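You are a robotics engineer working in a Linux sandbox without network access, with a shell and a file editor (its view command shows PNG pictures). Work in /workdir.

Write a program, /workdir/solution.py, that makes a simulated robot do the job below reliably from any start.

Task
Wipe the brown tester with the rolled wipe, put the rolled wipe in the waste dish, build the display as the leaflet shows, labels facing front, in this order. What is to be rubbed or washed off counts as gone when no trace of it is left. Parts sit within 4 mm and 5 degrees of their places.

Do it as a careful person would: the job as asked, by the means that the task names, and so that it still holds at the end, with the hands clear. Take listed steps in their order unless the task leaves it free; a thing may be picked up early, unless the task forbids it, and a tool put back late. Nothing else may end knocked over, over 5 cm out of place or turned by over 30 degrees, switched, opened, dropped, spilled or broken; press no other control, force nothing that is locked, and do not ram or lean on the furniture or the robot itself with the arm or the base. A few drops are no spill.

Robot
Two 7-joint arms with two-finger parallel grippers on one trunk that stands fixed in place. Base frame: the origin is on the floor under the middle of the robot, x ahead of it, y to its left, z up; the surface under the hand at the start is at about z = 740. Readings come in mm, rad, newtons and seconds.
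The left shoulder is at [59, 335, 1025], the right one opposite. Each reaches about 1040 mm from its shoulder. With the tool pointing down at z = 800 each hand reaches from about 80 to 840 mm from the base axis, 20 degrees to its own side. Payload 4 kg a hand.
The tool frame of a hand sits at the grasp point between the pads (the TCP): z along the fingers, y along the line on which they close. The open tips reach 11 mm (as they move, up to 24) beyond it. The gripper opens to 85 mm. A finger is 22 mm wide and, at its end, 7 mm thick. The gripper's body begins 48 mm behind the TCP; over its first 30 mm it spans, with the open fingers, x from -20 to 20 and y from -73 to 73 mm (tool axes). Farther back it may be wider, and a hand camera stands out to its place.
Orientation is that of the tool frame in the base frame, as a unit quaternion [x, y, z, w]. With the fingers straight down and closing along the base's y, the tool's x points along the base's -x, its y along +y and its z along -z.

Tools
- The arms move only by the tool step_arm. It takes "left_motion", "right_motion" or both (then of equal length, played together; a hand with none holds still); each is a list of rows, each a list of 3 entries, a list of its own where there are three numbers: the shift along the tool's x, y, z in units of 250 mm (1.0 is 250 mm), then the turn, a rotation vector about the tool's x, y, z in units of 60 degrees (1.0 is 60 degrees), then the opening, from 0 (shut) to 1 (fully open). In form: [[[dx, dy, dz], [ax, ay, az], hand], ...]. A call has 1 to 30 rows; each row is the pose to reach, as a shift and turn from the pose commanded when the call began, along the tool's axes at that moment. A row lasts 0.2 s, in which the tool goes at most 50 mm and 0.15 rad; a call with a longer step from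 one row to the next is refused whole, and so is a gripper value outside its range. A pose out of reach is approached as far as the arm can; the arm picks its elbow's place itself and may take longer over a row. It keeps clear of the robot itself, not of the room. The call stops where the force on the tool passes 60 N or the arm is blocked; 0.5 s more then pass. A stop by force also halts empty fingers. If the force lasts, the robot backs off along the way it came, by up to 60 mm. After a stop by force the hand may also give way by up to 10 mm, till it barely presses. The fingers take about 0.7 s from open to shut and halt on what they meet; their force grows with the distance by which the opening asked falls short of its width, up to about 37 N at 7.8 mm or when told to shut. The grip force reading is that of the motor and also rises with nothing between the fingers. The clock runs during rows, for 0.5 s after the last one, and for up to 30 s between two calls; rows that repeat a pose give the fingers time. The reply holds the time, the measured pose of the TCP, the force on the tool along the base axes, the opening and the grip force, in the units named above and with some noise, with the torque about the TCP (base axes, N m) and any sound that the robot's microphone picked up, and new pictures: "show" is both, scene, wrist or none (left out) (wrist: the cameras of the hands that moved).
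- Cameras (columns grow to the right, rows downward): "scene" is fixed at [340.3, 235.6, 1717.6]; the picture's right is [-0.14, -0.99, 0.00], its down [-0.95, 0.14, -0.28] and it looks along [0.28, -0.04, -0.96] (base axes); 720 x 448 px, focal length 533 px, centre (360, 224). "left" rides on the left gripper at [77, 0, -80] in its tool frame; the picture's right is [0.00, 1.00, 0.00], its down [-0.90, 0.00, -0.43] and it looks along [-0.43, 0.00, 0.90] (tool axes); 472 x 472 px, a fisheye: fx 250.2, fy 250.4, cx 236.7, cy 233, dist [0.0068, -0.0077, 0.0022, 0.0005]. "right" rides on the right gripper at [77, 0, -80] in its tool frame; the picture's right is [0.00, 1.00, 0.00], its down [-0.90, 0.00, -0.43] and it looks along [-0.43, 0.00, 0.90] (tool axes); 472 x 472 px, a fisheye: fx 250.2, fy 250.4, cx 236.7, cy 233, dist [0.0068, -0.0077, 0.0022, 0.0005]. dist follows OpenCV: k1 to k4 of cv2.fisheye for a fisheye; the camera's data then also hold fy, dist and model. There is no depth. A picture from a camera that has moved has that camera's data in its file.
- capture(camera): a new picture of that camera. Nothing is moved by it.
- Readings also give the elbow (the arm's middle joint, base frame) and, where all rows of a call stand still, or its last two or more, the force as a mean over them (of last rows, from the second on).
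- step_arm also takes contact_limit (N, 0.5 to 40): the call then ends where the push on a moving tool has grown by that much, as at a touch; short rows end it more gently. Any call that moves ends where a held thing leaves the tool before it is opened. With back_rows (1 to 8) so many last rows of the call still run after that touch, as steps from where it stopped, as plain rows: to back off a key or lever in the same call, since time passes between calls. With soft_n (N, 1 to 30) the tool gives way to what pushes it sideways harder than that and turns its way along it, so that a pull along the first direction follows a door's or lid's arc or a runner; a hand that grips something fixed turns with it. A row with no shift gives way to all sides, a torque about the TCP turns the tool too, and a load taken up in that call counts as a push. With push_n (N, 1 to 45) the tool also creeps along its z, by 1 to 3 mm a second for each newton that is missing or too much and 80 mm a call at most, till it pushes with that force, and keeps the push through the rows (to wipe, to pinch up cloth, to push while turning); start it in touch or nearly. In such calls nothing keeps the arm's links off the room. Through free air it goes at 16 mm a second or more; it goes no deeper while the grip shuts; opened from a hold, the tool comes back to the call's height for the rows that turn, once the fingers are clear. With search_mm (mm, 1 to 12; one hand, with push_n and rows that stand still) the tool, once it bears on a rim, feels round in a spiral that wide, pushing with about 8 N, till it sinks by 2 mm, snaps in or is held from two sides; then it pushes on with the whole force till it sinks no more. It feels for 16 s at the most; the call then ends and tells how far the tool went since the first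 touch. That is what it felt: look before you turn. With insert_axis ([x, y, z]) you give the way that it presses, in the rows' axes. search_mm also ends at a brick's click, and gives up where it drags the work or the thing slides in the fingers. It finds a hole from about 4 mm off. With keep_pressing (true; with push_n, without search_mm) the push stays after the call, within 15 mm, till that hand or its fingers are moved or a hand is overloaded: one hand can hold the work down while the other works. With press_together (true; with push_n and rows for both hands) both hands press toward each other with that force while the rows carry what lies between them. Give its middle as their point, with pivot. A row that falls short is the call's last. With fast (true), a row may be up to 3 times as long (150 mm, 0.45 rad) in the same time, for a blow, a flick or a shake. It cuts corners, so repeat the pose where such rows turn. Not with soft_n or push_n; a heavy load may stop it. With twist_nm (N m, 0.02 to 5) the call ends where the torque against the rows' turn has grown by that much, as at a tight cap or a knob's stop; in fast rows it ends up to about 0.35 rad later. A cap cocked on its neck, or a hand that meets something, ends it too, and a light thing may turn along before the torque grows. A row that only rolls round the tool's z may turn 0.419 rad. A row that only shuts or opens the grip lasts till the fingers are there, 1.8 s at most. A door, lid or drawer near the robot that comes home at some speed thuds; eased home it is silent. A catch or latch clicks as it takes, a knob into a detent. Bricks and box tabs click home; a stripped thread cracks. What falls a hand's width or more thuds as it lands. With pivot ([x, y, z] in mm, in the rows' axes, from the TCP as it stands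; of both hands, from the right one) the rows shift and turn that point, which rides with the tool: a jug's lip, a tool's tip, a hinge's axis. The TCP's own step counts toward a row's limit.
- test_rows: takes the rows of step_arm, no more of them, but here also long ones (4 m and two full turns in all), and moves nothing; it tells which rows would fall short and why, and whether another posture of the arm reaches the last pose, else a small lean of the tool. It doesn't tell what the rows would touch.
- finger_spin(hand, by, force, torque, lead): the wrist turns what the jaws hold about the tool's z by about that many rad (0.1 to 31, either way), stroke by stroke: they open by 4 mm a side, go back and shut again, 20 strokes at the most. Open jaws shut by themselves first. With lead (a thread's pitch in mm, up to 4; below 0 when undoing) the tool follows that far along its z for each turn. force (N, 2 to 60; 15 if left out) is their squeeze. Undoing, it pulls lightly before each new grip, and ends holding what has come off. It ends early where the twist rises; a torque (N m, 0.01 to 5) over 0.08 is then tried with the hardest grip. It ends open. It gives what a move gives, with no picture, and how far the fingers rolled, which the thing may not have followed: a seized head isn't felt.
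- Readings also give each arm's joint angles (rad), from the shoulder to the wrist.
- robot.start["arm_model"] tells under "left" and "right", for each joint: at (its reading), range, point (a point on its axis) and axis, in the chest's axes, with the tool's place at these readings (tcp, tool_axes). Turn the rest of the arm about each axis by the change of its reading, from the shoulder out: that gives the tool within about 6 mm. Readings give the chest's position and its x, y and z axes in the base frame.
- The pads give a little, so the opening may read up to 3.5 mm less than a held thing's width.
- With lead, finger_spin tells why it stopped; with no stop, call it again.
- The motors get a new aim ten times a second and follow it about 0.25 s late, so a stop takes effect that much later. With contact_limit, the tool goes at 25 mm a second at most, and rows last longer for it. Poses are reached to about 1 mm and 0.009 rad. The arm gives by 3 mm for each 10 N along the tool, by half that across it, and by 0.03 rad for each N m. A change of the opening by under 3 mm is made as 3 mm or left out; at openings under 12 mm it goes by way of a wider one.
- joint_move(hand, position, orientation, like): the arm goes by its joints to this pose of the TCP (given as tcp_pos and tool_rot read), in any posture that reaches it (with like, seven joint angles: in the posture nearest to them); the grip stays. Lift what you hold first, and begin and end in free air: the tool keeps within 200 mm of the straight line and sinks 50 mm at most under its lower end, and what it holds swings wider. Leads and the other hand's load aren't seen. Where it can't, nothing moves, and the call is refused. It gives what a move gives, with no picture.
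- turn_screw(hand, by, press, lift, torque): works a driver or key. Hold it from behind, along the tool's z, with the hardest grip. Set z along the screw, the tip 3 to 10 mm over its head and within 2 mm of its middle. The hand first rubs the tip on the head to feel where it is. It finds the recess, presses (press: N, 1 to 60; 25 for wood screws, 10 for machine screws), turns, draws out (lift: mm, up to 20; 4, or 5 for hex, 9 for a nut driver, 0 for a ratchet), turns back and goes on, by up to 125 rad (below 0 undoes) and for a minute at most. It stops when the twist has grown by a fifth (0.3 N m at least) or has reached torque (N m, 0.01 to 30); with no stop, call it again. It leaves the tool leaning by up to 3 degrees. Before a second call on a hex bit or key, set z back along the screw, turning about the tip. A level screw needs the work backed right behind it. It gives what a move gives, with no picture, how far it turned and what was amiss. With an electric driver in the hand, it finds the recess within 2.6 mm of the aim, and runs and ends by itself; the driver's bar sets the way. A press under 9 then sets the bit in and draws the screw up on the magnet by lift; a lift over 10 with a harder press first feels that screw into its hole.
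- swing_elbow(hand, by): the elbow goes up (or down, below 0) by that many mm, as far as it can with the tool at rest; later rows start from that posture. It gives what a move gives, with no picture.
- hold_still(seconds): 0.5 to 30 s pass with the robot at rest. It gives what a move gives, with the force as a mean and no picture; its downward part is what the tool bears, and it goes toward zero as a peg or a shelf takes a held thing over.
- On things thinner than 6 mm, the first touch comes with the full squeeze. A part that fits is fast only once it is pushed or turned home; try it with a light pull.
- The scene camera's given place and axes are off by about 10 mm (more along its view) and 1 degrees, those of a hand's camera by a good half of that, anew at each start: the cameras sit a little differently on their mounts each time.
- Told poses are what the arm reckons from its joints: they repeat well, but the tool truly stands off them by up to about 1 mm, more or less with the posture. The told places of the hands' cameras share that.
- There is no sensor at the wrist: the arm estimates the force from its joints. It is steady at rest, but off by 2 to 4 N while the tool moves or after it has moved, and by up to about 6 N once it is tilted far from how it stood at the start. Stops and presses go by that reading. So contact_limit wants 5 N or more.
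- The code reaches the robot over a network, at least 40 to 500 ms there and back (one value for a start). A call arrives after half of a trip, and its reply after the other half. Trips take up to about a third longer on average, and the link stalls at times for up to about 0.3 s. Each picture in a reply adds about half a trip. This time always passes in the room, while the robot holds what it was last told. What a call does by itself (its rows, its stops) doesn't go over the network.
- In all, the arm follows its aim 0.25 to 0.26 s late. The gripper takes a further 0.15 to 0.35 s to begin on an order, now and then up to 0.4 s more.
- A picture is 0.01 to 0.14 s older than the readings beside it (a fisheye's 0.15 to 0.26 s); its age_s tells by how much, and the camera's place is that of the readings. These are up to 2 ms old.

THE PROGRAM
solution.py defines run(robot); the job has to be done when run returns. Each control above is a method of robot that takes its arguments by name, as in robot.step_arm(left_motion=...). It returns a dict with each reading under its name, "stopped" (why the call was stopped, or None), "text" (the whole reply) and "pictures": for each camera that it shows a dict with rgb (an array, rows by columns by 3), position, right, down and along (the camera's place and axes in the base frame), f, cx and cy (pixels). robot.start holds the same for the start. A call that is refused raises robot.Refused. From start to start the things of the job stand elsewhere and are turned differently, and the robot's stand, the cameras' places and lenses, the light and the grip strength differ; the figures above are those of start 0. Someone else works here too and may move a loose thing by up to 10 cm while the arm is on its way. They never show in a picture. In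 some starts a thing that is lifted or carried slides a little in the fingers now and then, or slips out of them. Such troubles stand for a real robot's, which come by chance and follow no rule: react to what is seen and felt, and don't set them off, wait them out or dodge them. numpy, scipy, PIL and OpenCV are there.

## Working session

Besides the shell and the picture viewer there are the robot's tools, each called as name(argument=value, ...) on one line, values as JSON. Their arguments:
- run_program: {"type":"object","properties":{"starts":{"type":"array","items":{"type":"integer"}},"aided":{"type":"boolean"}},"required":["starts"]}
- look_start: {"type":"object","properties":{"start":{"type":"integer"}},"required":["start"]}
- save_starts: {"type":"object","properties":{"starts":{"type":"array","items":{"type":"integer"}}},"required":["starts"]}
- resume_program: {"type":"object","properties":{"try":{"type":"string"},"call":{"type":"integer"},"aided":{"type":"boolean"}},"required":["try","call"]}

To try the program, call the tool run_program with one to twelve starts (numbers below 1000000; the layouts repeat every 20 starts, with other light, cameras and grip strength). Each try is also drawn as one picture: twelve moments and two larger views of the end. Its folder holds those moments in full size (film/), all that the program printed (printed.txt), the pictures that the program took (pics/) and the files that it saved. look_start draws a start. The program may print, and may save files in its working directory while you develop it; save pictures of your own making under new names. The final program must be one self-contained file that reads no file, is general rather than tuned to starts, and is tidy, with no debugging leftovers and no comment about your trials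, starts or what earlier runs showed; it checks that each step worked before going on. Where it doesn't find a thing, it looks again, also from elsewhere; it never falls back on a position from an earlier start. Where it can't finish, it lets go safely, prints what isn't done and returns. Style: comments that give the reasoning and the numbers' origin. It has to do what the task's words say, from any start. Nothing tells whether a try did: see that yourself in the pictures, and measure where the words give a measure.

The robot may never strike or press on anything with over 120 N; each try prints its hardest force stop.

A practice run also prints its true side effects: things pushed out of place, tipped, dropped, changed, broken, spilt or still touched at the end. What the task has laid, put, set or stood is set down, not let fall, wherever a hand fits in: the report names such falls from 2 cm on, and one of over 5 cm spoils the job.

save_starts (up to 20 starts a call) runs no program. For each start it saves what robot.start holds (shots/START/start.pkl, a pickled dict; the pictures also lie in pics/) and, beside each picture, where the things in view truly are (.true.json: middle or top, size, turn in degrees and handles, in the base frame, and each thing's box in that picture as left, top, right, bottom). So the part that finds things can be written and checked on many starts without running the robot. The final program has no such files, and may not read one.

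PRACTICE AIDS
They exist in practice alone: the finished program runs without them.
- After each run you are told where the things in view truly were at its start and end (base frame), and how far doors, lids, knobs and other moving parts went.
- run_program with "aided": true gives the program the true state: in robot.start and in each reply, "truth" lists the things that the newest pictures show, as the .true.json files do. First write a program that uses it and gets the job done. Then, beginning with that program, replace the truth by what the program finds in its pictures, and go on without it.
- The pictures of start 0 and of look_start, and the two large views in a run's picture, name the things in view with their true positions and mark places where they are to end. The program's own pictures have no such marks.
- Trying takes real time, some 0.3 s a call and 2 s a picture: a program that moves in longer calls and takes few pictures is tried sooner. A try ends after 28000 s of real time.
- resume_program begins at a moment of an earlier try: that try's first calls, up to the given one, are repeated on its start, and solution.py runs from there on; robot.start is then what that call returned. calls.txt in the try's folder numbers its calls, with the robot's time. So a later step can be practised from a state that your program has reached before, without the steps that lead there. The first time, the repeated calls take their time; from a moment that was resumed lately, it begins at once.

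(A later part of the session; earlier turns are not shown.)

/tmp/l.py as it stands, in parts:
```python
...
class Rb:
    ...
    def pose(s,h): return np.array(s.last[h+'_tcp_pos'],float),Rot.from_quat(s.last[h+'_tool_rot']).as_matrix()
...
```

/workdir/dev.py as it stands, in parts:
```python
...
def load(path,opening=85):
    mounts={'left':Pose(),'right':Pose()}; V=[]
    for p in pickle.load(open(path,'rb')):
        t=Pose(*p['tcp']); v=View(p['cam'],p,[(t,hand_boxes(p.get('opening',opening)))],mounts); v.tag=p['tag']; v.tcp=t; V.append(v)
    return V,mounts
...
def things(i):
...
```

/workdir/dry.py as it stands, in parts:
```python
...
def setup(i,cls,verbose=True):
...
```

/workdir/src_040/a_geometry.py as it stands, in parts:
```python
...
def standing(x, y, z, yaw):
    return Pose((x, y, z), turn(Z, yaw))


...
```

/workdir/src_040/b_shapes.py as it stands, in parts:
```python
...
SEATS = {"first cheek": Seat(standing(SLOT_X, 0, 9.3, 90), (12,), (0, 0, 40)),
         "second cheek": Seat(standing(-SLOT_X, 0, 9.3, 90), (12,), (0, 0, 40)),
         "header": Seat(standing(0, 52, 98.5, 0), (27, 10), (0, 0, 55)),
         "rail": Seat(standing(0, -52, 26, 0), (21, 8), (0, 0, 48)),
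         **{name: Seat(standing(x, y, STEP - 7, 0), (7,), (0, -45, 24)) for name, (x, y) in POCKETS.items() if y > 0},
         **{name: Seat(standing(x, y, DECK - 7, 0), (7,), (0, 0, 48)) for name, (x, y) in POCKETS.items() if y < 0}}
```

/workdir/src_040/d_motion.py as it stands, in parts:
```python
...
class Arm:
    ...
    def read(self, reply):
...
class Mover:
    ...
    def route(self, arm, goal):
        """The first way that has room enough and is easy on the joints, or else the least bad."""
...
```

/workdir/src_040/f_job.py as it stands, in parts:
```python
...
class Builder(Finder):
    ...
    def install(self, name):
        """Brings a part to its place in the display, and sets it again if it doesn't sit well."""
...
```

run_program(starts=[114,115,116,117,118], aided=false)

```text
start 114: the program ran to its end; ended at 1103 s after 467 calls; force stops 0; side effects: none; picture: runs/040_start114/film.png
truly, at the start (base frame, mm): rolled wipe middle [542.0, -307.0, 757.0], its own corners [[547.0, -255.0, 764.0], [541.0, -274.0, 762.0], [555.0, -279.0, 749.0], [560.0, -254.0, 752.0]], 11% lying open; brown tester middle [608.0, -180.0, 801.0], turned -103.0 degrees; display dish top [555.0, 323.0, 752.0], turned -83.0 degrees; side cheek middle [695.0, 414.0, 810.0], turned -83.0 degrees; side cheek middle [657.0, 319.0, 810.0], turned -83.0 degrees; header card middle [746.0, 375.0, 805.0], turned -83.0 degrees; front rail middle [605.0, 359.0, 764.0], turned -83.0 degrees; pink tester middle [718.0, -372.0, 816.0], turned 72.0 degrees; teal tester middle [747.0, -190.0, 816.0], turned -84.0 degrees; orange tester middle [705.0, -260.0, 816.0], turned -31.0 degrees; grey tester middle [630.0, -344.0, 801.0], turned -86.0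 degrees; grey tester's flip lid middle [630.0, -344.0, 858.0], turned to -0.0 degrees (shut 0.0, open 150.0); brown tester's flip lid middle [607.0, -180.0, 858.0], turned to -0.0 degrees (shut 0.0, open 150.0); display base middle [625.0, 20.0, 763.0], turned -90.0 degrees; orange tester's flip lid middle [704.0, -261.0, 887.0], turned to -0.0 degrees (shut 0.0, open 150.0); waste dish middle [555.0, 323.0, 762.0], turned -83.0 degrees
truly, at the end (base frame, mm): rolled wipe middle [554.0, 317.0, 763.0], its own corners [[550.0, 369.0, 770.0], [548.0, 349.0, 769.0], [535.0, 345.0, 756.0], [566.0, 367.0, 755.0]], 11% lying open; brown tester middle [602.0, 66.0, 807.0], turned -90.0 degrees; display dish top [552.0, 322.0, 752.0], turned -83.0 degrees; side cheek middle [625.0, -88.0, 811.0], turned 0.0 degrees; side cheek middle [626.0, 128.0, 811.0], turned 0.0 degrees; header card middle [678.0, 20.0, 896.0], turned -90.0 degrees; front rail middle [574.0, 20.0, 782.0], turned -90.0 degrees; pink tester middle [648.0, 84.0, 847.0], turned -90.0 degrees; teal tester middle [648.0, 21.0, 847.0], turned -91.0 degrees; orange tester middle [648.0, -43.0, 847.0], turned -89.0 degrees; grey tester middle [601.0, -25.0, 807.0], turned -91.0 degrees; waste dish middle [552.0, 322.0, 762.0], turned -83.0 degrees; parts board middle [640.0, 363.0, 751.0], turned -83.0 degrees; parts board middle [644.0, -265.0, 744.0], turned -96.0 degrees
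truly, parts that move: grey tester's flip lid turns from 0 (shut) to 150 (open) degrees: -0 at the start, -0 to -0 on the way, -0 at the end; brown tester's flip lid turns from 0 (shut) to 150 (open) degrees: -0 at the start, -0 to 0.1 on the way, -0 at the end; orange tester's flip lid turns from 0 (shut) to 150 (open) degrees: -0 at the start, -0 to -0 on the way, -0 at the end; pink tester's flip lid turns from 0 (shut) to 150 (open) degrees: -0 at the start, -0 to -0 on the way, -0 at the end; teal tester's flip lid turns from 0 (shut) to 150 (open) degrees: -0 at the start, -0 to -0 on the way, -0 at the end

start 115: the program ran to its end; ended at 1537 s after 545 calls; force stops 0; side effects: none; picture: runs/040_start115/film.png
truly, at the start (base frame, mm): rolled wipe middle [515.0, -179.0, 757.0], its own corners [[512.0, -127.0, 764.0], [508.0, -147.0, 762.0], [523.0, -149.0, 749.0], [524.0, -124.0, 752.0]], 11% lying open; brown tester middle [561.0, -44.0, 801.0], turned -95.0 degrees; display dish top [560.0, 423.0, 752.0], turned -94.0 degrees; side cheek middle [714.0, 488.0, 810.0], turned -94.0 degrees; side cheek middle [660.0, 401.0, 810.0], turned -94.0 degrees; header card middle [757.0, 440.0, 805.0], turned -94.0 degrees; front rail middle [616.0, 449.0, 764.0], turned -94.0 degrees; pink tester middle [708.0, -203.0, 816.0], turned -97.0 degrees; teal tester middle [717.0, -32.0, 816.0], turned 165.0 degrees; orange tester middle [684.0, -119.0, 816.0], turned -83.0 degrees; grey tester middle [621.0, -190.0, 801.0], turned -166.0 degrees; brown tester's flip lid middle [560.0, -44.0, 858.0], turned to -0.0 degrees (shut 0.0, open 150.0); grey tester's flip lid middle [621.0, -190.0, 858.0], turned to -0.0 degrees (shut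 0.0, open 150.0); orange tester's flip lid middle [683.0, -119.0, 887.0], turned to -0.0 degrees (shut 0.0, open 150.0); pink tester's flip lid middle [707.0, -203.0, 887.0], turned to -0.0 degrees (shut 0.0, open 150.0); teal tester's flip lid middle [717.0, -31.0, 887.0], turned to -0.0 degrees (shut 0.0, open 150.0)
truly, at the end (base frame, mm): rolled wipe middle [562.0, 418.0, 762.0], its own corners [[566.0, 470.0, 767.0], [560.0, 451.0, 766.0], [553.0, 445.0, 755.0], [585.0, 468.0, 755.0]], 12% lying open; brown tester middle [601.0, 215.0, 807.0], turned -89.0 degrees; display dish top [561.0, 423.0, 752.0], turned -93.0 degrees; side cheek middle [625.0, 62.0, 811.0], turned 0.0 degrees; side cheek middle [626.0, 278.0, 811.0], turned 0.0 degrees; header card middle [677.0, 170.0, 896.0], turned -90.0 degrees; front rail middle [573.0, 169.0, 782.0], turned -90.0 degrees; pink tester middle [649.0, 234.0, 847.0], turned -92.0 degrees; teal tester middle [649.0, 169.0, 847.0], turned -90.0 degrees; orange tester middle [649.0, 106.0, 847.0], turned -91.0 degrees; grey tester middle [600.0, 126.0, 807.0], turned -92.0 degrees; waste dish middle [561.0, 423.0, 762.0], turned -93.0 degrees; parts board middle [655.0, 446.0, 751.0], turned -94.0 degrees; pink tester's flip lid middle [648.0, 234.0, 918.0], turned to -0.0 degrees (shut 0.0, open 150.0); brown tester's flip lid middle [601.0, 215.0, 864.0], turned to -0.0 degrees (shut 0.0, open 150.0); teal tester's flip lid middle [648.0, 169.0, 918.0], turned to -0.0 degrees (shut 0.0, open 150.0)
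truly, parts that move: brown tester's flip lid turns from 0 (shut) to 150 (open) degrees: -0 at the start, -0 to 0.1 on the way, -0 at the end; grey tester's flip lid turns from 0 (shut) to 150 (open) degrees: -0 at the start, -0 to 0.1 on the way, -0 at the end; orange tester's flip lid turns from 0 (shut) to 150 (open) degrees: -0 at the start, -0 to -0 on the way, -0 at the end; pink tester's flip lid turns from 0 (shut) to 150 (open) degrees: -0 at the start, -0 to -0 on the way, -0 at the end; teal tester's flip lid turns from 0 (shut) to 150 (open) degrees: -0 at the start, -0 to -0 on the way, -0 at the end

start 116: the program ran to its end; ended at 1146 s after 449 calls; force stops 0; side effects: none; picture: runs/040_start116/film.png
truly, at the start (base frame, mm): rolled wipe middle [531.0, -218.0, 757.0], its own corners [[535.0, -165.0, 764.0], [529.0, -185.0, 762.0], [543.0, -189.0, 749.0], [548.0, -165.0, 752.0]], 11% lying open; brown tester middle [609.0, -86.0, 801.0], turned -75.0 degrees; display dish top [533.0, 370.0, 752.0], turned -92.0 degrees; side cheek middle [684.0, 440.0, 810.0], turned -92.0 degrees; side cheek middle [633.0, 352.0, 810.0], turned -92.0 degrees; header card middle [729.0, 393.0, 805.0], turned -92.0 degrees; front rail middle [588.0, 398.0, 764.0], turned -92.0 degrees; pink tester middle [722.0, -259.0, 816.0], turned 7.0 degrees; teal tester middle [736.0, -101.0, 816.0], turned -84.0 degrees; orange tester middle [707.0, -184.0, 816.0], turned -91.0 degrees; grey tester middle [633.0, -264.0, 801.0], turned -46.0 degrees; brown tester's flip lid middle [609.0, -87.0, 858.0], turned to -0.0 degrees (shut 0.0, open 150.0); grey tester's flip lid middle [633.0, -264.0, 858.0], turned to -0.0 degrees (shut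 0.0, open 150.0); orange tester's flip lid middle [706.0, -184.0, 887.0], turned to -0.0 degrees (shut 0.0, open 150.0); pink tester's flip lid middle [723.0, -259.0, 887.0], turned to -0.0 degrees (shut 0.0, open 150.0); teal tester's flip lid middle [735.0, -101.0, 887.0], turned to -0.0 degrees (shut 0.0, open 150.0)
truly, at the end (base frame, mm): rolled wipe middle [528.0, 364.0, 762.0], its own corners [[528.0, 416.0, 768.0], [526.0, 396.0, 767.0], [505.0, 387.0, 754.0], [518.0, 414.0, 753.0]], 13% lying open; brown tester middle [599.0, 166.0, 807.0], turned -92.0 degrees; display dish top [530.0, 370.0, 752.0], turned -91.0 degrees; side cheek middle [625.0, 12.0, 811.0], turned 0.0 degrees; side cheek middle [625.0, 228.0, 811.0], turned 0.0 degrees; header card middle [677.0, 121.0, 896.0], turned -90.0 degrees; front rail middle [573.0, 120.0, 782.0], turned -90.0 degrees; pink tester middle [648.0, 185.0, 847.0], turned -89.0 degrees; teal tester middle [649.0, 122.0, 847.0], turned -90.0 degrees; orange tester middle [649.0, 56.0, 847.0], turned -89.0 degrees; grey tester middle [600.0, 75.0, 807.0], turned -90.0 degrees; waste dish middle [530.0, 370.0, 762.0], turned -91.0 degrees; parts board middle [623.0, 397.0, 751.0], turned -92.0 degrees; pink tester's flip lid middle [647.0, 185.0, 918.0], turned to -0.0 degrees (shut 0.0, open 150.0); brown tester's flip lid middle [599.0, 166.0, 864.0], turned to -0.0 degrees (shut 0.0, open 150.0)
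truly, parts that move: brown tester's flip lid turns from 0 (shut) to 150 (open) degrees: -0 at the start, -0 to 0.1 on the way, -0 at the end; grey tester's flip lid turns from 0 (shut) to 150 (open) degrees: -0 at the start, -0 to -0 on the way, -0 at the end; orange tester's flip lid turns from 0 (shut) to 150 (open) degrees: -0 at the start, -0 to -0 on the way, -0 at the end; pink tester's flip lid turns from 0 (shut) to 150 (open) degrees: -0 at the start, -0 to -0 on the way, -0 at the end; teal tester's flip lid turns from 0 (shut) to 150 (open) degrees: -0 at the start, -0 to -0 on the way, -0 at the end

start 117: the program ran to its end; ended at 1111 s after 458 calls; force stops 0; side effects: none; picture: runs/040_start117/film.png
truly, at the start (base frame, mm): rolled wipe middle [545.0, -314.0, 757.0], its own corners [[545.0, -261.0, 764.0], [540.0, -281.0, 762.0], [555.0, -284.0, 749.0], [558.0, -259.0, 752.0]], 11% lying open; brown tester middle [598.0, -181.0, 801.0], turned -98.0 degrees; display dish top [549.0, 343.0, 752.0], turned -105.0 degrees; side cheek middle [713.0, 376.0, 810.0], turned -105.0 degrees; side cheek middle [643.0, 302.0, 810.0], turned -105.0 degrees; header card middle [745.0, 321.0, 805.0], turned -105.0 degrees; front rail middle [609.0, 358.0, 764.0], turned -105.0 degrees; pink tester middle [736.0, -348.0, 816.0], turned -100.0 degrees; teal tester middle [753.0, -168.0, 816.0], turned -102.0 degrees; orange tester middle [717.0, -262.0, 816.0], turned -86.0 degrees; grey tester middle [636.0, -342.0, 801.0], turned -81.0 degrees; grey tester's flip lid middle [636.0, -342.0, 858.0], turned to -0.0 degrees (shut 0.0, open 150.0); pink tester's flip lid middle [736.0, -347.0, 887.0], turned to -0.0 degrees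 (shut 0.0, open 150.0); orange tester's flip lid middle [716.0, -262.0, 887.0], turned to -0.0 degrees (shut 0.0, open 150.0); brown tester's flip lid middle [598.0, -181.0, 858.0], turned to -0.0 degrees (shut 0.0, open 150.0); parts board middle [642.0, -262.0, 744.0], turned -91.0 degrees
truly, at the end (base frame, mm): rolled wipe middle [557.0, 337.0, 763.0], its own corners [[580.0, 385.0, 769.0], [570.0, 367.0, 768.0], [552.0, 368.0, 759.0], [559.0, 387.0, 752.0]], 13% lying open; brown tester middle [601.0, 66.0, 807.0], turned -89.0 degrees; display dish top [550.0, 343.0, 752.0], turned -105.0 degrees; side cheek middle [626.0, -88.0, 811.0], turned 0.0 degrees; side cheek middle [625.0, 129.0, 811.0], turned 0.0 degrees; header card middle [677.0, 20.0, 896.0], turned -90.0 degrees; front rail middle [573.0, 20.0, 782.0], turned -90.0 degrees; pink tester middle [647.0, 84.0, 847.0], turned -90.0 degrees; teal tester middle [649.0, 21.0, 847.0], turned -92.0 degrees; orange tester middle [648.0, -44.0, 847.0], turned -89.0 degrees; grey tester middle [600.0, -24.0, 807.0], turned -91.0 degrees; waste dish middle [550.0, 343.0, 762.0], turned -105.0 degrees; parts board middle [642.0, 349.0, 751.0], turned -105.0 degrees; parts board middle [642.0, -262.0, 744.0], turned -91.0 degrees
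truly, parts that move: grey tester's flip lid turns from 0 (shut) to 150 (open) degrees: -0 at the start, -0 to -0 on the way, -0 at the end; pink tester's flip lid turns from 0 (shut) to 150 (open) degrees: -0 at the start, -0 to -0 on the way, -0 at the end; orange tester's flip lid turns from 0 (shut) to 150 (open) degrees: -0 at the start, -0 to -0 on the way, -0 at the end; brown tester's flip lid turns from 0 (shut) to 150 (open) degrees: -0 at the start, -0 to 0.1 on the way, -0 at the end; teal tester's flip lid turns from 0 (shut) to 150 (open) degrees: -0 at the start, -0 to -0 on the way, -0 at the end

start 118: the program ran to its end; ended at 1742 s after 569 calls; force stops 0; side effects: display brown on the floor; picture: runs/040_start118/film.png
truly, at the start (base frame, mm): rolled wipe middle [534.0, -314.0, 757.0], its own corners [[540.0, -262.0, 764.0], [533.0, -281.0, 762.0], [547.0, -287.0, 749.0], [553.0, -262.0, 752.0]], 11% lying open; brown tester middle [604.0, -190.0, 801.0], turned -105.0 degrees; display dish top [563.0, 336.0, 752.0], turned -87.0 degrees; side cheek middle [708.0, 419.0, 810.0], turned -87.0 degrees; side cheek middle [665.0, 326.0, 810.0], turned -87.0 degrees; header card middle [756.0, 376.0, 805.0], turned -87.0 degrees; front rail middle [615.0, 369.0, 764.0], turned -87.0 degrees; pink tester middle [719.0, -374.0, 816.0], turned -107.0 degrees; teal tester middle [743.0, -205.0, 816.0], turned -86.0 degrees; orange tester middle [711.0, -287.0, 816.0], turned -93.0 degrees; grey tester middle [640.0, -348.0, 801.0], turned -88.0 degrees; brown tester's flip lid middle [603.0, -190.0, 858.0], turned to -0.0 degrees (shut 0.0, open 150.0); grey tester's flip lid middle [640.0, -348.0, 858.0], turned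 to -0.0 degrees (shut 0.0, open 150.0); orange tester's flip lid middle [710.0, -287.0, 887.0], turned to -0.0 degrees (shut 0.0, open 150.0); pink tester's flip lid middle [718.0, -373.0, 887.0], turned to -0.0 degrees (shut 0.0, open 150.0); teal tester's flip lid middle [742.0, -206.0, 887.0], turned to -0.0 degrees (shut 0.0, open 150.0)
truly, at the end (base frame, mm): rolled wipe middle [562.0, 330.0, 763.0], its own corners [[561.0, 381.0, 769.0], [558.0, 362.0, 766.0], [544.0, 358.0, 753.0], [573.0, 381.0, 754.0]], 11% lying open; brown tester middle [353.0, -94.0, 18.0], turned 135.0 degrees; display dish top [562.0, 336.0, 752.0], turned -87.0 degrees; side cheek middle [625.0, -88.0, 811.0], turned 0.0 degrees; side cheek middle [626.0, 128.0, 811.0], turned 0.0 degrees; header card middle [678.0, 20.0, 896.0], turned -90.0 degrees; front rail middle [574.0, 19.0, 782.0], turned -90.0 degrees; pink tester middle [648.0, 84.0, 847.0], turned -90.0 degrees; teal tester middle [649.0, 21.0, 847.0], turned -91.0 degrees; orange tester middle [649.0, -43.0, 847.0], turned -90.0 degrees; grey tester middle [640.0, -348.0, 801.0], turned -88.0 degrees; grey tester's flip lid middle [640.0, -348.0, 858.0], turned to -0.0 degrees (shut 0.0, open 150.0); waste dish middle [562.0, 336.0, 762.0], turned -87.0 degrees; parts board middle [651.0, 371.0, 751.0], turned -87.0 degrees; parts board middle [637.0, -276.0, 744.0], turned -98.0 degrees
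truly, parts that move: brown tester's flip lid turns from 0 (shut) to 150 (open) degrees: -0 at the start, -0 to -0 on the way, -0 at the end; grey tester's flip lid turns from 0 (shut) to 150 (open) degrees: -0 at the start, -0 to -0 on the way, -0 at the end; orange tester's flip lid turns from 0 (shut) to 150 (open) degrees: -0 at the start, -0 to -0 on the way, -0 at the end; pink tester's flip lid turns from 0 (shut) to 150 (open) degrees: -0 at the start, -0 to -0 on the way, -0 at the end; teal tester's flip lid turns from 0 (shut) to 150 (open) degrees: -0 at the start, -0 to -0 on the way, -0 at the end
Stopped: the brown can't be found. Not done: set the brown in the display; set the grey in the display; check the display.
```

```bash
cd /workdir; ls runs/040_start118 runs/040_start118/pics | head -20; ls runs/040_start118/pics | wc -l; sed -n '395,470p' runs/040_start118/calls.txt | cut -c1-160
```

```text
runs/040_start118:
calls.txt
film
film.png
pics
printed.txt
solution.py

runs/040_start118/pics:
000_left.json
000_left.png
000_right.json
000_right.png
000_scene.json
000_scene.png
012_right.json
012_right.png
015_right.json
015_right.png
017_right.json
346
395 1062.1 s step_arm
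396 1065.6 s step_arm
397 1066.7 s step_arm
398 1069.6 s step_arm
399 1070.7 s step_arm
400 1077.0 s step_arm
401 1081.5 s step_arm
402 1082.5 s step_arm
403 1095.4 s step_arm
404 1096.5 s step_arm
405 1099.7 s step_arm
406 1100.7 s step_arm
407 1104.0 s step_arm
408 1105.0 s step_arm
409 1108.8 s step_arm
410 1109.9 s step_arm
411 1114.1 s step_arm
412 1115.2 s step_arm
413 1118.4 s step_arm
414 1119.4 s step_arm
415 1150.4 s step_arm
416 1152.7 s step_arm
417 1155.1 s step_arm
418 1156.2 s step_arm
419 1159.5 s step_arm
420 1160.6 s step_arm
421 1163.8 s step_arm
422 1164.9 s step_arm
423 1168.7 s step_arm
424 1169.8 s step_arm
425 1174.0 s step_arm
426 1175.3 s step_arm
427 1178.5 s step_arm
428 1179.6 s step_arm
429 1215.7 s step_arm
430 1217.9 s step_arm
431 1219.0 s step_arm
432 1222.2 s step_arm
433 1223.3 s step_arm
434 1226.6 s step_arm
435 1227.7 s step_arm
436 1231.5 s step_arm
437 1232.6 s step_arm
438 1236.8 s step_arm
439 1237.9 s step_arm
440 1241.1 s step_arm
441 1242.2 s step_arm
442 1249.3 s step_arm
443 1250.3 s step_arm
444 1251.8 s step_arm
445 1257.5 s step_arm
446 1261.6 s step_arm
447 1267.5 s step_arm
448 1271.8 s step_arm
449 1272.8 s step_arm
450 1275.7 s step_arm
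451 1276.8 s step_arm
452 1282.9 s step_arm
453 1287.3 s step_arm
454 1288.4 s step_arm
455 1302.9 s step_arm
456 1308.8 s step_arm
457 1310.7 s step_arm
458 1311.8 s step_arm
459 1319.0 s step_arm
460 1322.7 s step_arm
461 1323.8 s step_arm
462 1328.9 s step_arm
463 1330.0 s step_arm
464 1333.0 s step_arm
465 1334.0 s step_arm
466 1336.7 s step_arm
467 1337.8 s step_arm
468 1352.6 s step_arm
469 1354.4 s step_arm
470 1355.5 s step_arm
```

View /workdir/runs/040_start118/film.png

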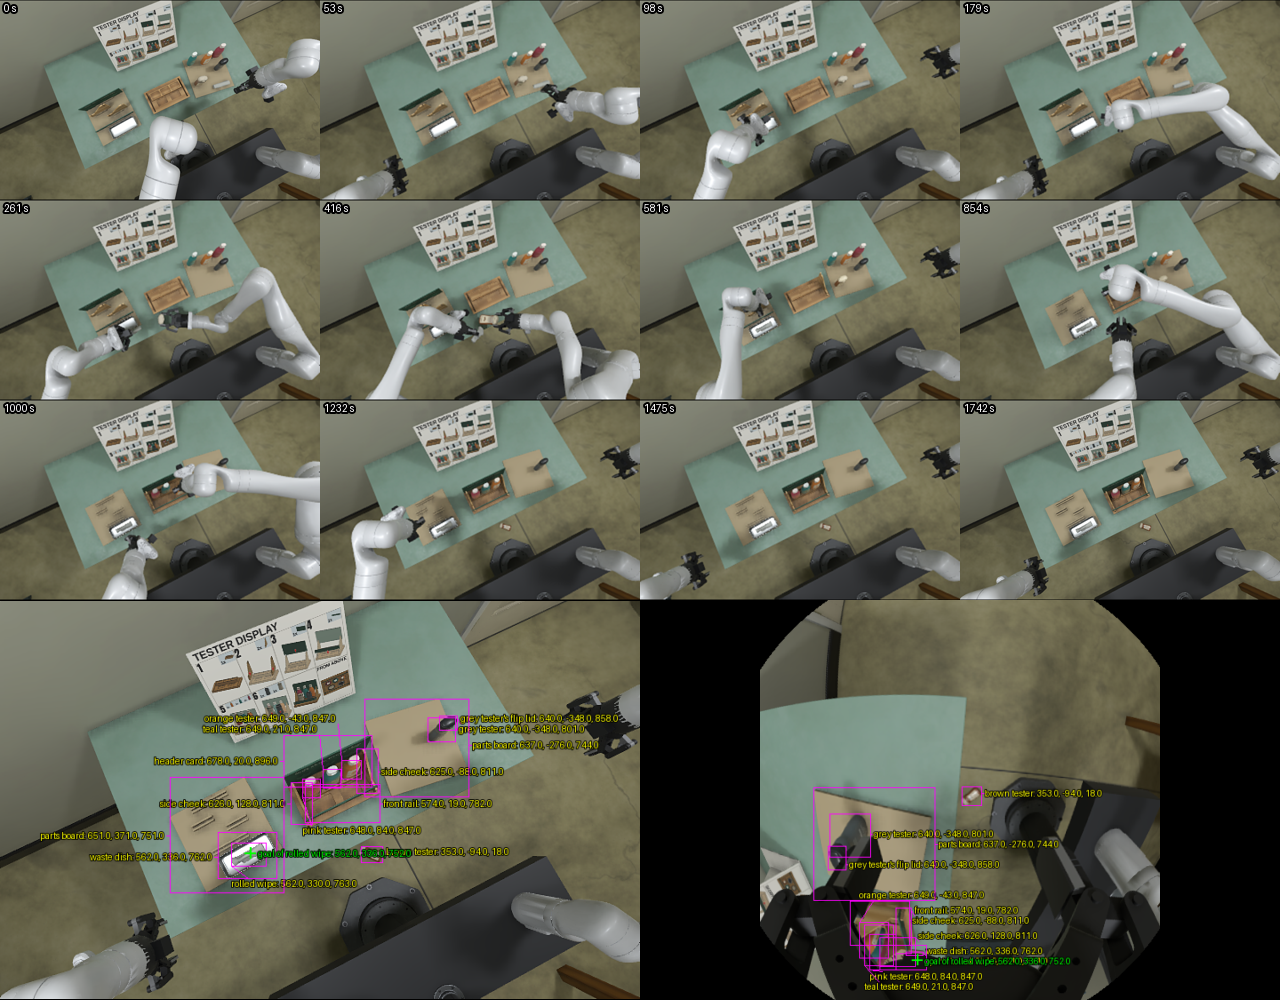

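```bash
cd /workdir; sed -n '365,396p' runs/040_start118/calls.txt | cut -c1-160 | tr '\n' ';'; echo; python3 - <<'E'
import glob,json,os
for f in sorted(glob.glob('runs/040_start118/pics/*.json'))[95:125]:
    d=json.load(open(f)); print(os.path.basename(f),[round(x) for x in d['position']], {k:v for k,v in d.items() if k in('time','t')})
E
```

```text
365 983.2 s step_arm;366 984.5 s step_arm;367 986.6 s step_arm;368 988.5 s step_arm;369 993.9 s step_arm;370 999.9 s step_arm;371 1005.7 s step_arm;372 1007.1 s step_arm;373 1008.2 s step_arm;374 1009.4 s step_arm;375 1012.8 s step_arm;376 1014.6 s step_arm;377 1016.3 s step_arm;378 1018.0 s step_arm;379 1020.1 s step_arm;380 1021.2 s step_arm;381 1022.5 s step_arm;382 1028.7 s step_arm;383 1034.3 s step_arm;384 1035.8 s step_arm;385 1042.0 s step_arm;386 1044.1 s step_arm;387 1045.2 s step_arm;388 1048.9 s step_arm;389 1050.0 s step_arm;390 1051.5 s step_arm;391 1052.8 s step_arm;392 1055.0 s step_arm;393 1057.5 s step_arm;394 1060.6 s step_arm;395 1062.1 s step_arm;396 1065.6 s step_arm;
426_right.json [659, -44, 1039] {}
432_left.json [438, 54, 987] {}
433_right.json [703, -44, 1076] {}
439_right.json [507, -190, 977] {}
441_right.json [507, -191, 917] {}
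450_right.json [376, 14, 1035] {}
452_right.json [404, -143, 1061] {}
455_right.json [523, -249, 1035] {}
457_right.json [516, -426, 1080] {}
459_right.json [597, -250, 1080] {}
461_right.json [571, -70, 1079] {}
464_right.json [663, -105, 1086] {}
466_right.json [521, 6, 1081] {}
468_right.json [397, -136, 1075] {}
472_left.json [479, 685, 1080] {}
474_left.json [560, 525, 1080] {}
476_left.json [537, 348, 1077] {}
479_left.json [670, 408, 1085] {}
481_left.json [559, 254, 1080] {}
483_left.json [450, 387, 1075] {}
486_left.json [480, 685, 1079] {}
488_left.json [560, 525, 1080] {}
490_left.json [537, 348, 1078] {}
493_left.json [670, 407, 1086] {}
495_left.json [559, 254, 1080] {}
497_left.json [450, 387, 1074] {}
499_left.json [418, -88, 976] {}
505_right.json [377, 14, 1035] {}
507_right.json [404, -143, 1061] {}
510_right.json [523, -250, 1036] {}
```

```bash
cd /workdir; python3 - <<'E'
import cv2,numpy as np
R='runs/040_start118/pics/'
ims=[cv2.imread(R+n+'.png') for n in ('439_right','441_right','450_right','452_right','455_right','461_right')]
cv2.imwrite('v/a.png',np.vstack([np.hstack(ims[:3]),np.hstack(ims[3:])]))
E
ls runs/040_start118/film; head -3 runs/040_start118/calls.txt; grep -v step_arm runs/040_start118/calls.txt | tr '\n' ';'
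```

```text
00_0s.png
01_53s.png
02_98s.png
03_179s.png
04_261s.png
05_416s.png
06_581s.png
07_854s.png
08_1000s.png
09_1232s.png
10_1475s.png
11_1742s.png
1 5.4 s step_arm
2 9.5 s step_arm
3 13.8 s joint_move
3 13.8 s joint_move;6 26.2 s joint_move;81 246.8 s swing_elbow;113 310.0 s swing_elbow;188 517.3 s joint_move;301 797.2 s joint_move;483 1412.7 s joint_move;543 1645.6 s joint_move;
```

View /workdir/v/a.png

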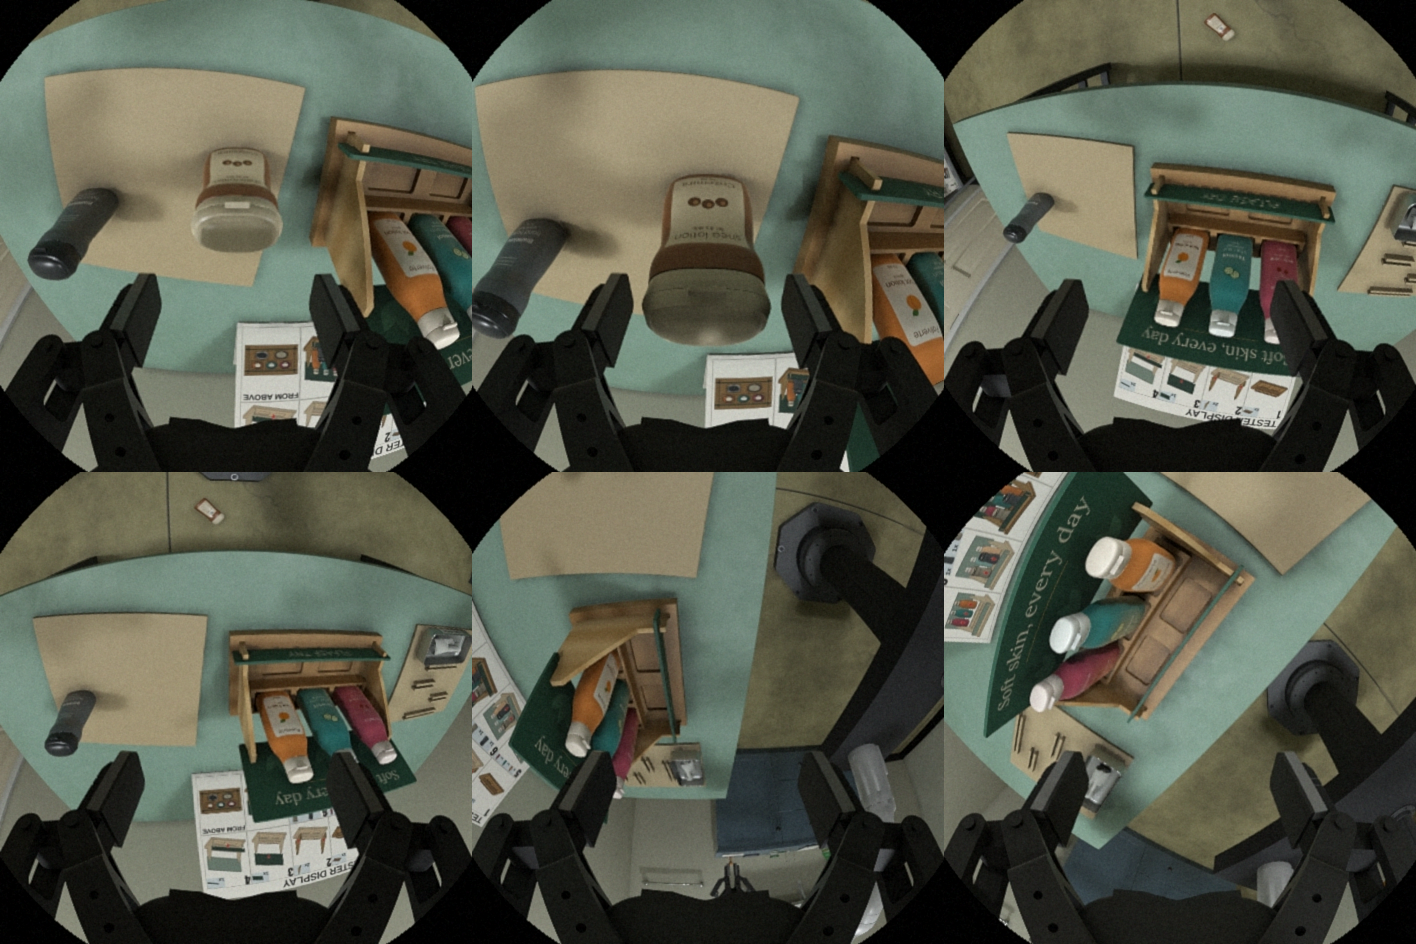

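```bash
cd /workdir; python3 - <<'E'
import glob,json,os
C=[l.split() for l in open('runs/040_start118/calls.txt')]; T=[float(c[1]) for c in C]
print(' '.join('%d:%.1f'%(i+1,T[i]-T[i-1]) for i in range(378,412)))
print([os.path.basename(f)[:-5] for f in sorted(glob.glob('runs/040_start118/pics/*.json'))][90:106])
print(open('runs/040_start118/pics/441_right.json').read()[:600])
E
cat > t79.py <<'E'
from dry import *
for i in map(int,sys.argv[1:]):
    r,j=setup(i,Builder); T0=j.travel
    def tr(arm,goal,T0=T0,j=j):
        if arm.load and arm.load.name in('brown','grey') and np.linalg.norm(goal.p-arm.aim.p)>60:
            print(i,arm.load.name,[tuple(int(v) for v in ((row*arm.hold).p-(0,j.things['base'].pose.p[1],740)).round()) for row in j.route(arm,goal)])
        T0(arm,goal)
    j.travel=tr
    b=j.things['brown']; b.pose=standing(*b.pose.p,-90)
    for n in SEATS: j.install(n)
E
python3 t79.py 18 5 9
```

```text
379:2.1 380:1.1 381:1.3 382:6.2 383:5.6 384:1.5 385:6.2 386:2.1 387:1.1 388:3.7 389:1.1 390:1.5 391:1.3 392:2.2 393:2.5 394:3.1 395:1.5 396:3.5 397:1.1 398:2.9 399:1.1 400:6.3 401:4.5 402:1.0 403:12.9 404:1.1 405:3.2 406:1.0 407:3.3 408:1.0 409:3.8 410:1.1 411:4.2 412:1.1
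['403_right', '410_right', '413_right', '415_right', '425_left', '426_right', '432_left', '433_right', '439_right', '441_right', '450_right', '452_right', '455_right', '457_right', '459_right', '461_right']
{"position": [507.0, -190.8, 916.6], "right": [-0.0131, 0.9999, -0.0027], "down": [0.7943, 0.012, 0.6074], "along": [0.6074, 0.0058, -0.7944], "f": 250.2, "cx": 236.7, "cy": 233.0, "fy": 250.4, "dist": [0.0068, -0.0077, 0.0022, 0.0005], "model": "fisheye", "age_s": 0.201}
18 brown [(604, -210, 26), (580, -210, 26), (556, -210, 26), (531, -210, 26), (512, -205, 26), (512, -181, 26), (512, -157, 26), (512, -132, 26), (512, -108, 26), (512, -84, 26), (512, -60, 26), (512, -36, 26), (512, -11, 26), (512, 13, 26), (512, 25, 36), (512, 37, 46), (520, 41, 61), (528, 45, 76), (553, 45, 76), (577, 45, 76), (601, 45, 76), (601, 45, 62)]
18 grey [(640, -368, 26), (625, -349, 26), (610, -330, 26), (595, -312, 26), (581, -293, 26), (566, -274, 26), (551, -255, 26), (536, -236, 26), (521, -217, 26), (512, -196, 26), (512, -172, 26), (512, -148, 26), (512, -124, 26), (512, -100, 26), (512, -76, 26), (512, -64, 36), (512, -52, 46), (521, -49, 61), (529, -45, 76), (553, -45, 76), (577, -45, 76), (601, -45, 76), (601, -45, 62)]
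5 brown [(624, -210, 26), (600, -210, 26), (576, -210, 26), (552, -210, 26), (528, -210, 26), (512, -202, 26), (512, -178, 26), (512, -154, 26), (512, -130, 26), (512, -106, 26), (512, -82, 26), (512, -58, 26), (512, -34, 26), (512, -10, 26), (512, 14, 26), (512, 26, 36), (512, 38, 46), (521, 41, 61), (529, 45, 76), (553, 45, 76), (577, 45, 76), (601, 45, 76), (601, 45, 62)]
5 grey [(649, -373, 26), (634, -354, 26), (618, -335, 26), (603, -317, 26), (587, -298, 26), (572, -279, 26), (557, -260, 26), (541, -241, 26), (526, -222, 26), (515, -202, 26), (515, -178, 26), (515, -153, 26), (515, -129, 26), (515, -105, 26), (515, -80, 26), (515, -68, 36), (515, -56, 46), (521, -51, 61), (528, -45, 76), (552, -45, 76), (577, -45, 76), (601, -45, 76), (601, -45, 62)]
9 brown [(624, -203, 26), (599, -203, 26), (574, -203, 26), (549, -203, 26), (524, -203, 26), (512, -190, 26), (512, -165, 26), (512, -140, 26), (512, -115, 26), (512, -90, 26), (512, -66, 26), (512, -41, 26), (512, -16, 26), (512, 9, 26), (512, 22, 36), (512, 34, 46), (519, 39, 61), (526, 45, 76), (551, 45, 76), (576, 45, 76), (601, 45, 76), (601, 45, 62)]
9 grey [(638, -367, 26), (623, -348, 26), (609, -329, 26), (594, -311, 26), (579, -292, 26), (565, -273, 26), (550, -254, 26), (535, -235, 26), (521, -216, 26), (512, -195, 26), (512, -171, 26), (512, -148, 26), (512, -124, 26), (512, -100, 26), (512, -76, 26), (512, -64, 36), (512, -52, 46), (521, -48, 61), (529, -45, 76), (553, -45, 76), (577, -45, 76), (601, -45, 76), (601, -45, 62)]
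```

```bash
cd /workdir; for f in $(grep -l DROPPED runs/*/log.txt); do d=$(dirname $f); h=$(grep -c -E "_drop|y_drop|_DROP" $d/solution.py); echo "== $d hook=$h"; grep -E "DROPPED|FIND_AGAIN|can't be found" $f | head -3 | cut -c1-175 | sed 's/array//g'; done 2>/dev/null | head -150
```

```text
== runs/020_start11 hook=0
 578.4 #251 DROPPED grey install/place/travel/play [([ 451.6,  520.6, 1012.8]), ([ 651.1, -267.7, 1089.1])]
 650.8 #283 EXC in find_again Trouble the grey can't be found
 650.8 #283 EXC in install Trouble the grey can't be found
== runs/021_start22 hook=0
 612.9 #231 DROPPED brown carry/place/travel/play [([510.3, 115.8, 824.3]), ([507.3,  19.5, 884.1])]
== runs/021_start36 hook=0
 183.8 #58 DROPPED brown carry/pick/move/play [([ 450.3,  519.9, 1010. ]), ([610.6, -86.8, 886.7])]
 203.8 #66 FIND_AGAIN brown(608.7 -84.1 747.7 y-73.8 t0.0)
 539.6 #193 DROPPED brown carry/place/travel/play [([ 450.3,  519.3, 1009.1]), ([610.1, -89. , 889. ])]
== runs/022_start25 hook=0
 173.8 #59 DROPPED brown carry/pick/move/play [([624.3,   9.1, 886.6]), ([ 449.7, -520.4, 1010.3])]
 197.4 #67 FIND_AGAIN brown(623.2 1.6 747.6 y-89.3 t0.1)
== runs/023_start52 hook=0
 423.9 #179 DROPPED brown carry/place/travel/play [([ 453.7,  520.9, 1009.2]), ([ 590.2, -167.3,  885. ])]
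 562.1 #226 EXC in find_again Trouble the brown can't be found
 562.1 #226 EXC in recover Trouble the brown can't be found
== runs/025_start61 hook=5
 144.7 #52 DROPPED first cheek carry/place/travel/play [([586.1, 293.8, 977.4]), ([ 450.2, -520.1, 1010.3])]
 277.6 #98 EXC in find_again Trouble the first cheek can't be found
 277.6 #98 EXC in recover Trouble the first cheek can't be found
== runs/025_start62 hook=5
 348.8 #160 DROPPED pink carry/place/set_opening/play [([ 450.1,  520. , 1009.5]), ([ 584.8, -120.7, 1059.7])]
 362.7 #167 FIND_AGAIN pink(528.1 -136.3 754.7 y0.8 t91.0)
== runs/025_start64 hook=5
 508.2 #218 DROPPED orange carry/place/set_opening/play [([ 451. ,  519.9, 1009.1]), ([ 593.5, -164.4, 1026.5])]
 523.1 #225 FIND_AGAIN orange(658.7 -143.2 764.2 y-64.5 t91.0)
== runs/025_start65 hook=5
 417.0 #161 DROPPED pink carry/place/set_opening/play [([ 584.3,  150.9, 1059. ]), ([ 448.5, -519.5, 1008.9])]
 433.5 #168 FIND_AGAIN pink(621.2 61.6 766.1 y-106.4 t92.1)
== runs/025_start66 hook=5
 175.6 #72 DROPPED second cheek carry/place/travel/play [([653.1, 129. , 893. ]), ([ 451. , -520.5, 1010.7])]
 297.0 #118 EXC in find_again Trouble the second cheek can't be found
 297.0 #118 EXC in recover Trouble the second cheek can't be found
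== runs/026_start72 hook=0
 503.2 #207 FIND_AGAIN brown(588.7 -155.2 748.8 y-98.7 t0.2)
 769.1 #332 DROPPED orange carry/place/travel/play [([ 450.2,  519.9, 1010. ]), ([ 623.8, -123.7, 1050.6])]
 787.5 #340 FIND_AGAIN orange(727.5 -221.2 747.6 y-73.6 t0.3)
== runs/033_start81 hook=5
 369.3 #137 DROPPED rail carry/place/set_opening/play [([540.2, 328.3, 873.8]), ([ 449.1, -520.8, 1009.6])]
 434.1 #158 FIND_AGAIN rail(534.6 356.7 778.9 y-90.0 t70.2)
 539.6 #185 FIND_AGAIN rail(531.6 355.9 775.3 y-93.6 t89.7)
== runs/033_start82 hook=5
 234.1 #96 DROPPED header carry/place/set_opening/play [([ 714. ,  294.1, 1006.9]), ([ 451.2, -520.7, 1013.2])]
 250.3 #104 FIND_AGAIN header(725.8 372.1 761.0 y-84.9 t80.5)
 325.6 #126 FIND_AGAIN header(726.2 371.8 761.1 y-85.2 t80.6)
== runs/033_start83 hook=5
 225.8 #92 DROPPED header carry/place/set_opening/play [([677.2,  47.8, 982.5]), ([ 450.2, -519.9, 1010.5])]
 404.4 #141 EXC in find_again Trouble the header can't be found
 404.4 #141 EXC in recover Trouble the header can't be found
== runs/033_start84 hook=5
 300.6 #125 DROPPED rail carry/place/set_opening/play [([539.6, 307.4, 874. ]), ([ 447.6, -519.5, 1011.4])]
 317.0 #133 FIND_AGAIN rail(545.0 330.2 772.9 y-85.5 t3.4)
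 415.7 #175 DROPPED pink carry/place/set_opening/play [([ 450. ,  519.7, 1010.3]), ([ 585.2, -338.1, 1025.9])]
== runs/033_start85 hook=5
 223.3 #95 DROPPED header carry/place/set_opening/play [([ 691.3,  315.7, 1007.4]), ([ 448.1, -519.3, 1010.2])]
 238.9 #103 FIND_AGAIN header(811.9 271.9 744.1 y-97.2 t81.1)
== runs/033_start86 hook=5
 300.0 #130 DROPPED rail carry/place/set_opening/play [([539.9, 110.7, 873.7]), ([ 452.4, -520.9, 1009.9])]
 315.5 #138 FIND_AGAIN rail(535.9 146.7 782.6 y-96.4 t166.4)
 825.5 #346 DROPPED orange carry/place/set_opening/play [([ 450.5,  522.8, 1003.5]), ([601.1, -44.8, 946.7])]
== runs/033_start87 hook=5
 143.7 #52 DROPPED first cheek carry/place/set_opening/play [([649. , -88. , 955.9]), ([ 449.2, -520. , 1010.3])]
 168.2 #61 FIND_AGAIN first cheek(616.8 -115.7 754.7 y21.1 t43.1)
 262.4 #100 FIND_AGAIN first cheek(620.1 -119.8 750.9 y7.6 t89.9)
== runs/033_start88 hook=5
 579.5 #247 DROPPED brown carry/place/set_opening/play [([ 449.5,  520.1, 1007.5]), ([598.5,  65.2, 908.7])]
 697.1 #285 FIND_AGAIN brown(594.5 69.9 793.7 y19.0 t96.6)
== runs/034_start101 hook=0
 773.1 #320 DROPPED pink carry/pick/move/play [([ 451.1,  520. , 1009.6]), ([ 691.8, -219.3,  918.9])]
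 789.7 #328 FIND_AGAIN pink(696.1 -219.4 747.5 y-94.0 t0.1)
== runs/034_start89 hook=0
 892.2 #389 DROPPED brown carry/place/travel/play [([545.1, -59.5, 928.7]), ([ 450.5, -519.5, 1009.9])]
 933.1 #402 FIND_AGAIN brown(499.3 -110.9 757.5 y-110.1 t93.3)
== runs/034_start91 hook=0
 975.0 #384 DROPPED brown carry/pick/move/play [([ 449.7,  519.9, 1010.7]), ([ 597.9, -154.5,  888.3])]
== runs/034_start98 hook=0
 640.4 #289 DROPPED rail carry/pick/move/play [([617.9, 369.7, 836.5]), ([ 443.9, -519.4, 1012.6])]
 655.8 #297 FIND_AGAIN rail(616.0 368.6 747.9 y-86.8 t1.6)
== runs/034_start99 hook=0
 693.8 #308 DROPPED pink carry/place/travel/play [([ 449.5,  519.8, 1010.2]), ([ 730.9, -349.8,  993.6])]
 708.8 #316 FIND_AGAIN pink(733.1 -350.1 747.5 y-104.3 t0.1)
== runs/035_start103 hook=0
 722.9 #295 FIND_AGAIN rail(598.9 339.9 747.5 y-92.0 t0.8)
1094.8 #448 DROPPED grey carry/place/travel/play [([ 451.5,  521. , 1010.9]), ([ 560.6, -219.4,  928. ])]
1188.8 #481 FIND_AGAIN grey(908.8 -131.7 785.3 y22.5 t83.2)
== runs/037_start108 hook=0
 463.1 #182 DROPPED brown carry/place/travel/play [([ 452. ,  519.4, 1012.3]), ([ 558.8, -195.6,  896.4])]
 484.2 #189 FIND_AGAIN brown(581.5 -188.2 747.6 y-62.2 t0.1)
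 975.8 #384 DROPPED brown carry/place/travel/play [([ 450.7,  520.1, 1010.5]), ([ 577.6, -121.8,  976.4])]
== runs/037_start109 hook=0
 855.3 #369 DROPPED orange carry/place/travel/play [([ 450. ,  520. , 1009.7]), ([ 628. ,  -88.4, 1038.4])]
 871.2 #377 FIND_AGAIN orange(653.6 -142.6 774.2 y172.7 t92.3)
== runs/037_start110 hook=0
 535.5 #222 DROPPED second cheek carry/pick/move/play [([664.8, 388.3, 896.9]), ([ 449.5, -520. , 1009.8])]
 603.3 #250 FIND_AGAIN second cheek(663.6 395.2 748.0 y-91.4 t0.3)
 708.0 #284 FIND_AGAIN header(762.3 458.2 747.2 y-91.5 t5.4)
== runs/038_start109 hook=0
 574.1 #246 FIND_AGAIN header(759.4 398.6 746.7 y-111.3 t5.0)
 785.0 #337 DROPPED teal carry/place/travel/play [([ 450.8,  519.9, 1010.8]), ([ 668.2,  -69.9, 1029.2])]
 800.8 #345 FIND_AGAIN teal(699.0 -81.4 747.6 y-100.3 t0.1)
== runs/038_start110 hook=0
 155.6 #58 DROPPED brown carry/place/travel/play [([575.5,  20.5, 897.3]), ([ 449.9, -519.9, 1009.9])]
 309.8 #108 EXC in find_again Trouble the brown can't be found
 309.8 #108 EXC in recover Trouble the brown can't be found
== runs/038_start36 hook=0
 630.4 #219 FIND_AGAIN second cheek(632.7 350.9 748.2 y-91.6 t0.3)
 729.2 #259 DROPPED header carry/place/travel/play [([712.5, 344.4, 977. ]), ([ 451. , -519.9, 1010.8])]
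 749.5 #267 FIND_AGAIN header(715.9 451.7 771.1 y-94.6 t98.4)
== runs/038_start52 hook=0
 474.9 #198 DROPPED first cheek carry/place/travel/play [([631.8, 392. , 963.8]), ([ 450.1, -519.8, 1010. ])]
 585.4 #233 FIND_AGAIN first cheek(715.2 296.0 814.7 y2.4 t92.0)
 736.4 #269 FIND_AGAIN first cheek(710.0 273.2 749.6 y97.3 t25.0)
== runs/038_start84 hook=0
 145.5 #54 DROPPED brown carry/place/travel/play [([ 450.1,  520. , 1009.9]), ([ 579.9, -134.8,  897.2])]
 161.1 #61 FIND_AGAIN brown(589.1 -165.2 747.6 y-51.3 t0.0)
 639.5 #264 FIND_AGAIN header(753.8 337.4 747.5 y-88.5 t5.1)
== runs/038_start89 hook=0
 575.8 #242 FIND_AGAIN header(758.5 400.2 747.1 y-111.2 t5.2)
 671.3 #283 DROPPED rail carry/pick/move/play [([622.9, 452.7, 835. ]), ([ 449.9, -520. , 1010.1])]
 687.1 #291 FIND_AGAIN rail(624.8 451.5 747.5 y-111.4 t2.5)
== runs/039_start108 hook=0
 143.0 #51 DROPPED first cheek carry/place/travel/play [([672.7, 300.8, 974.9]), ([ 449.7, -520.8, 1009.9])]
 161.9 #59 FIND_AGAIN first cheek(667.1 336.3 748.5 y-60.9 t31.7)
 202.0 #69 FIND_AGAIN first cheek(667.3 336.5 748.4 y-60.6 t32.1)
== runs/039_start110 hook=0
 335.5 #148 FIND_AGAIN header(762.6 457.8 747.4 y-91.4 t5.3)
 373.9 #161 DROPPED header carry/place/travel/play [([716.2, 300.1, 945.4]), ([ 450.4, -520.5, 1009.8])]
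 390.4 #169 FIND_AGAIN header(795.0 308.7 750.0 y-54.9 t92.2)
== runs/039_start52 hook=0
 577.5 #297 FIND_AGAIN second cheek(626.2 177.5 748.6 y0.3 t6.4)
 673.1 #332 FIND_AGAIN header(744.9 380.1 748.1 y-83.6 t4.6)
1055.0 #512 DROPPED teal carry/place/travel/play [([ 450.1,  520.1, 1010. ]), ([ 693.8, -120.7,  948.3])]
```

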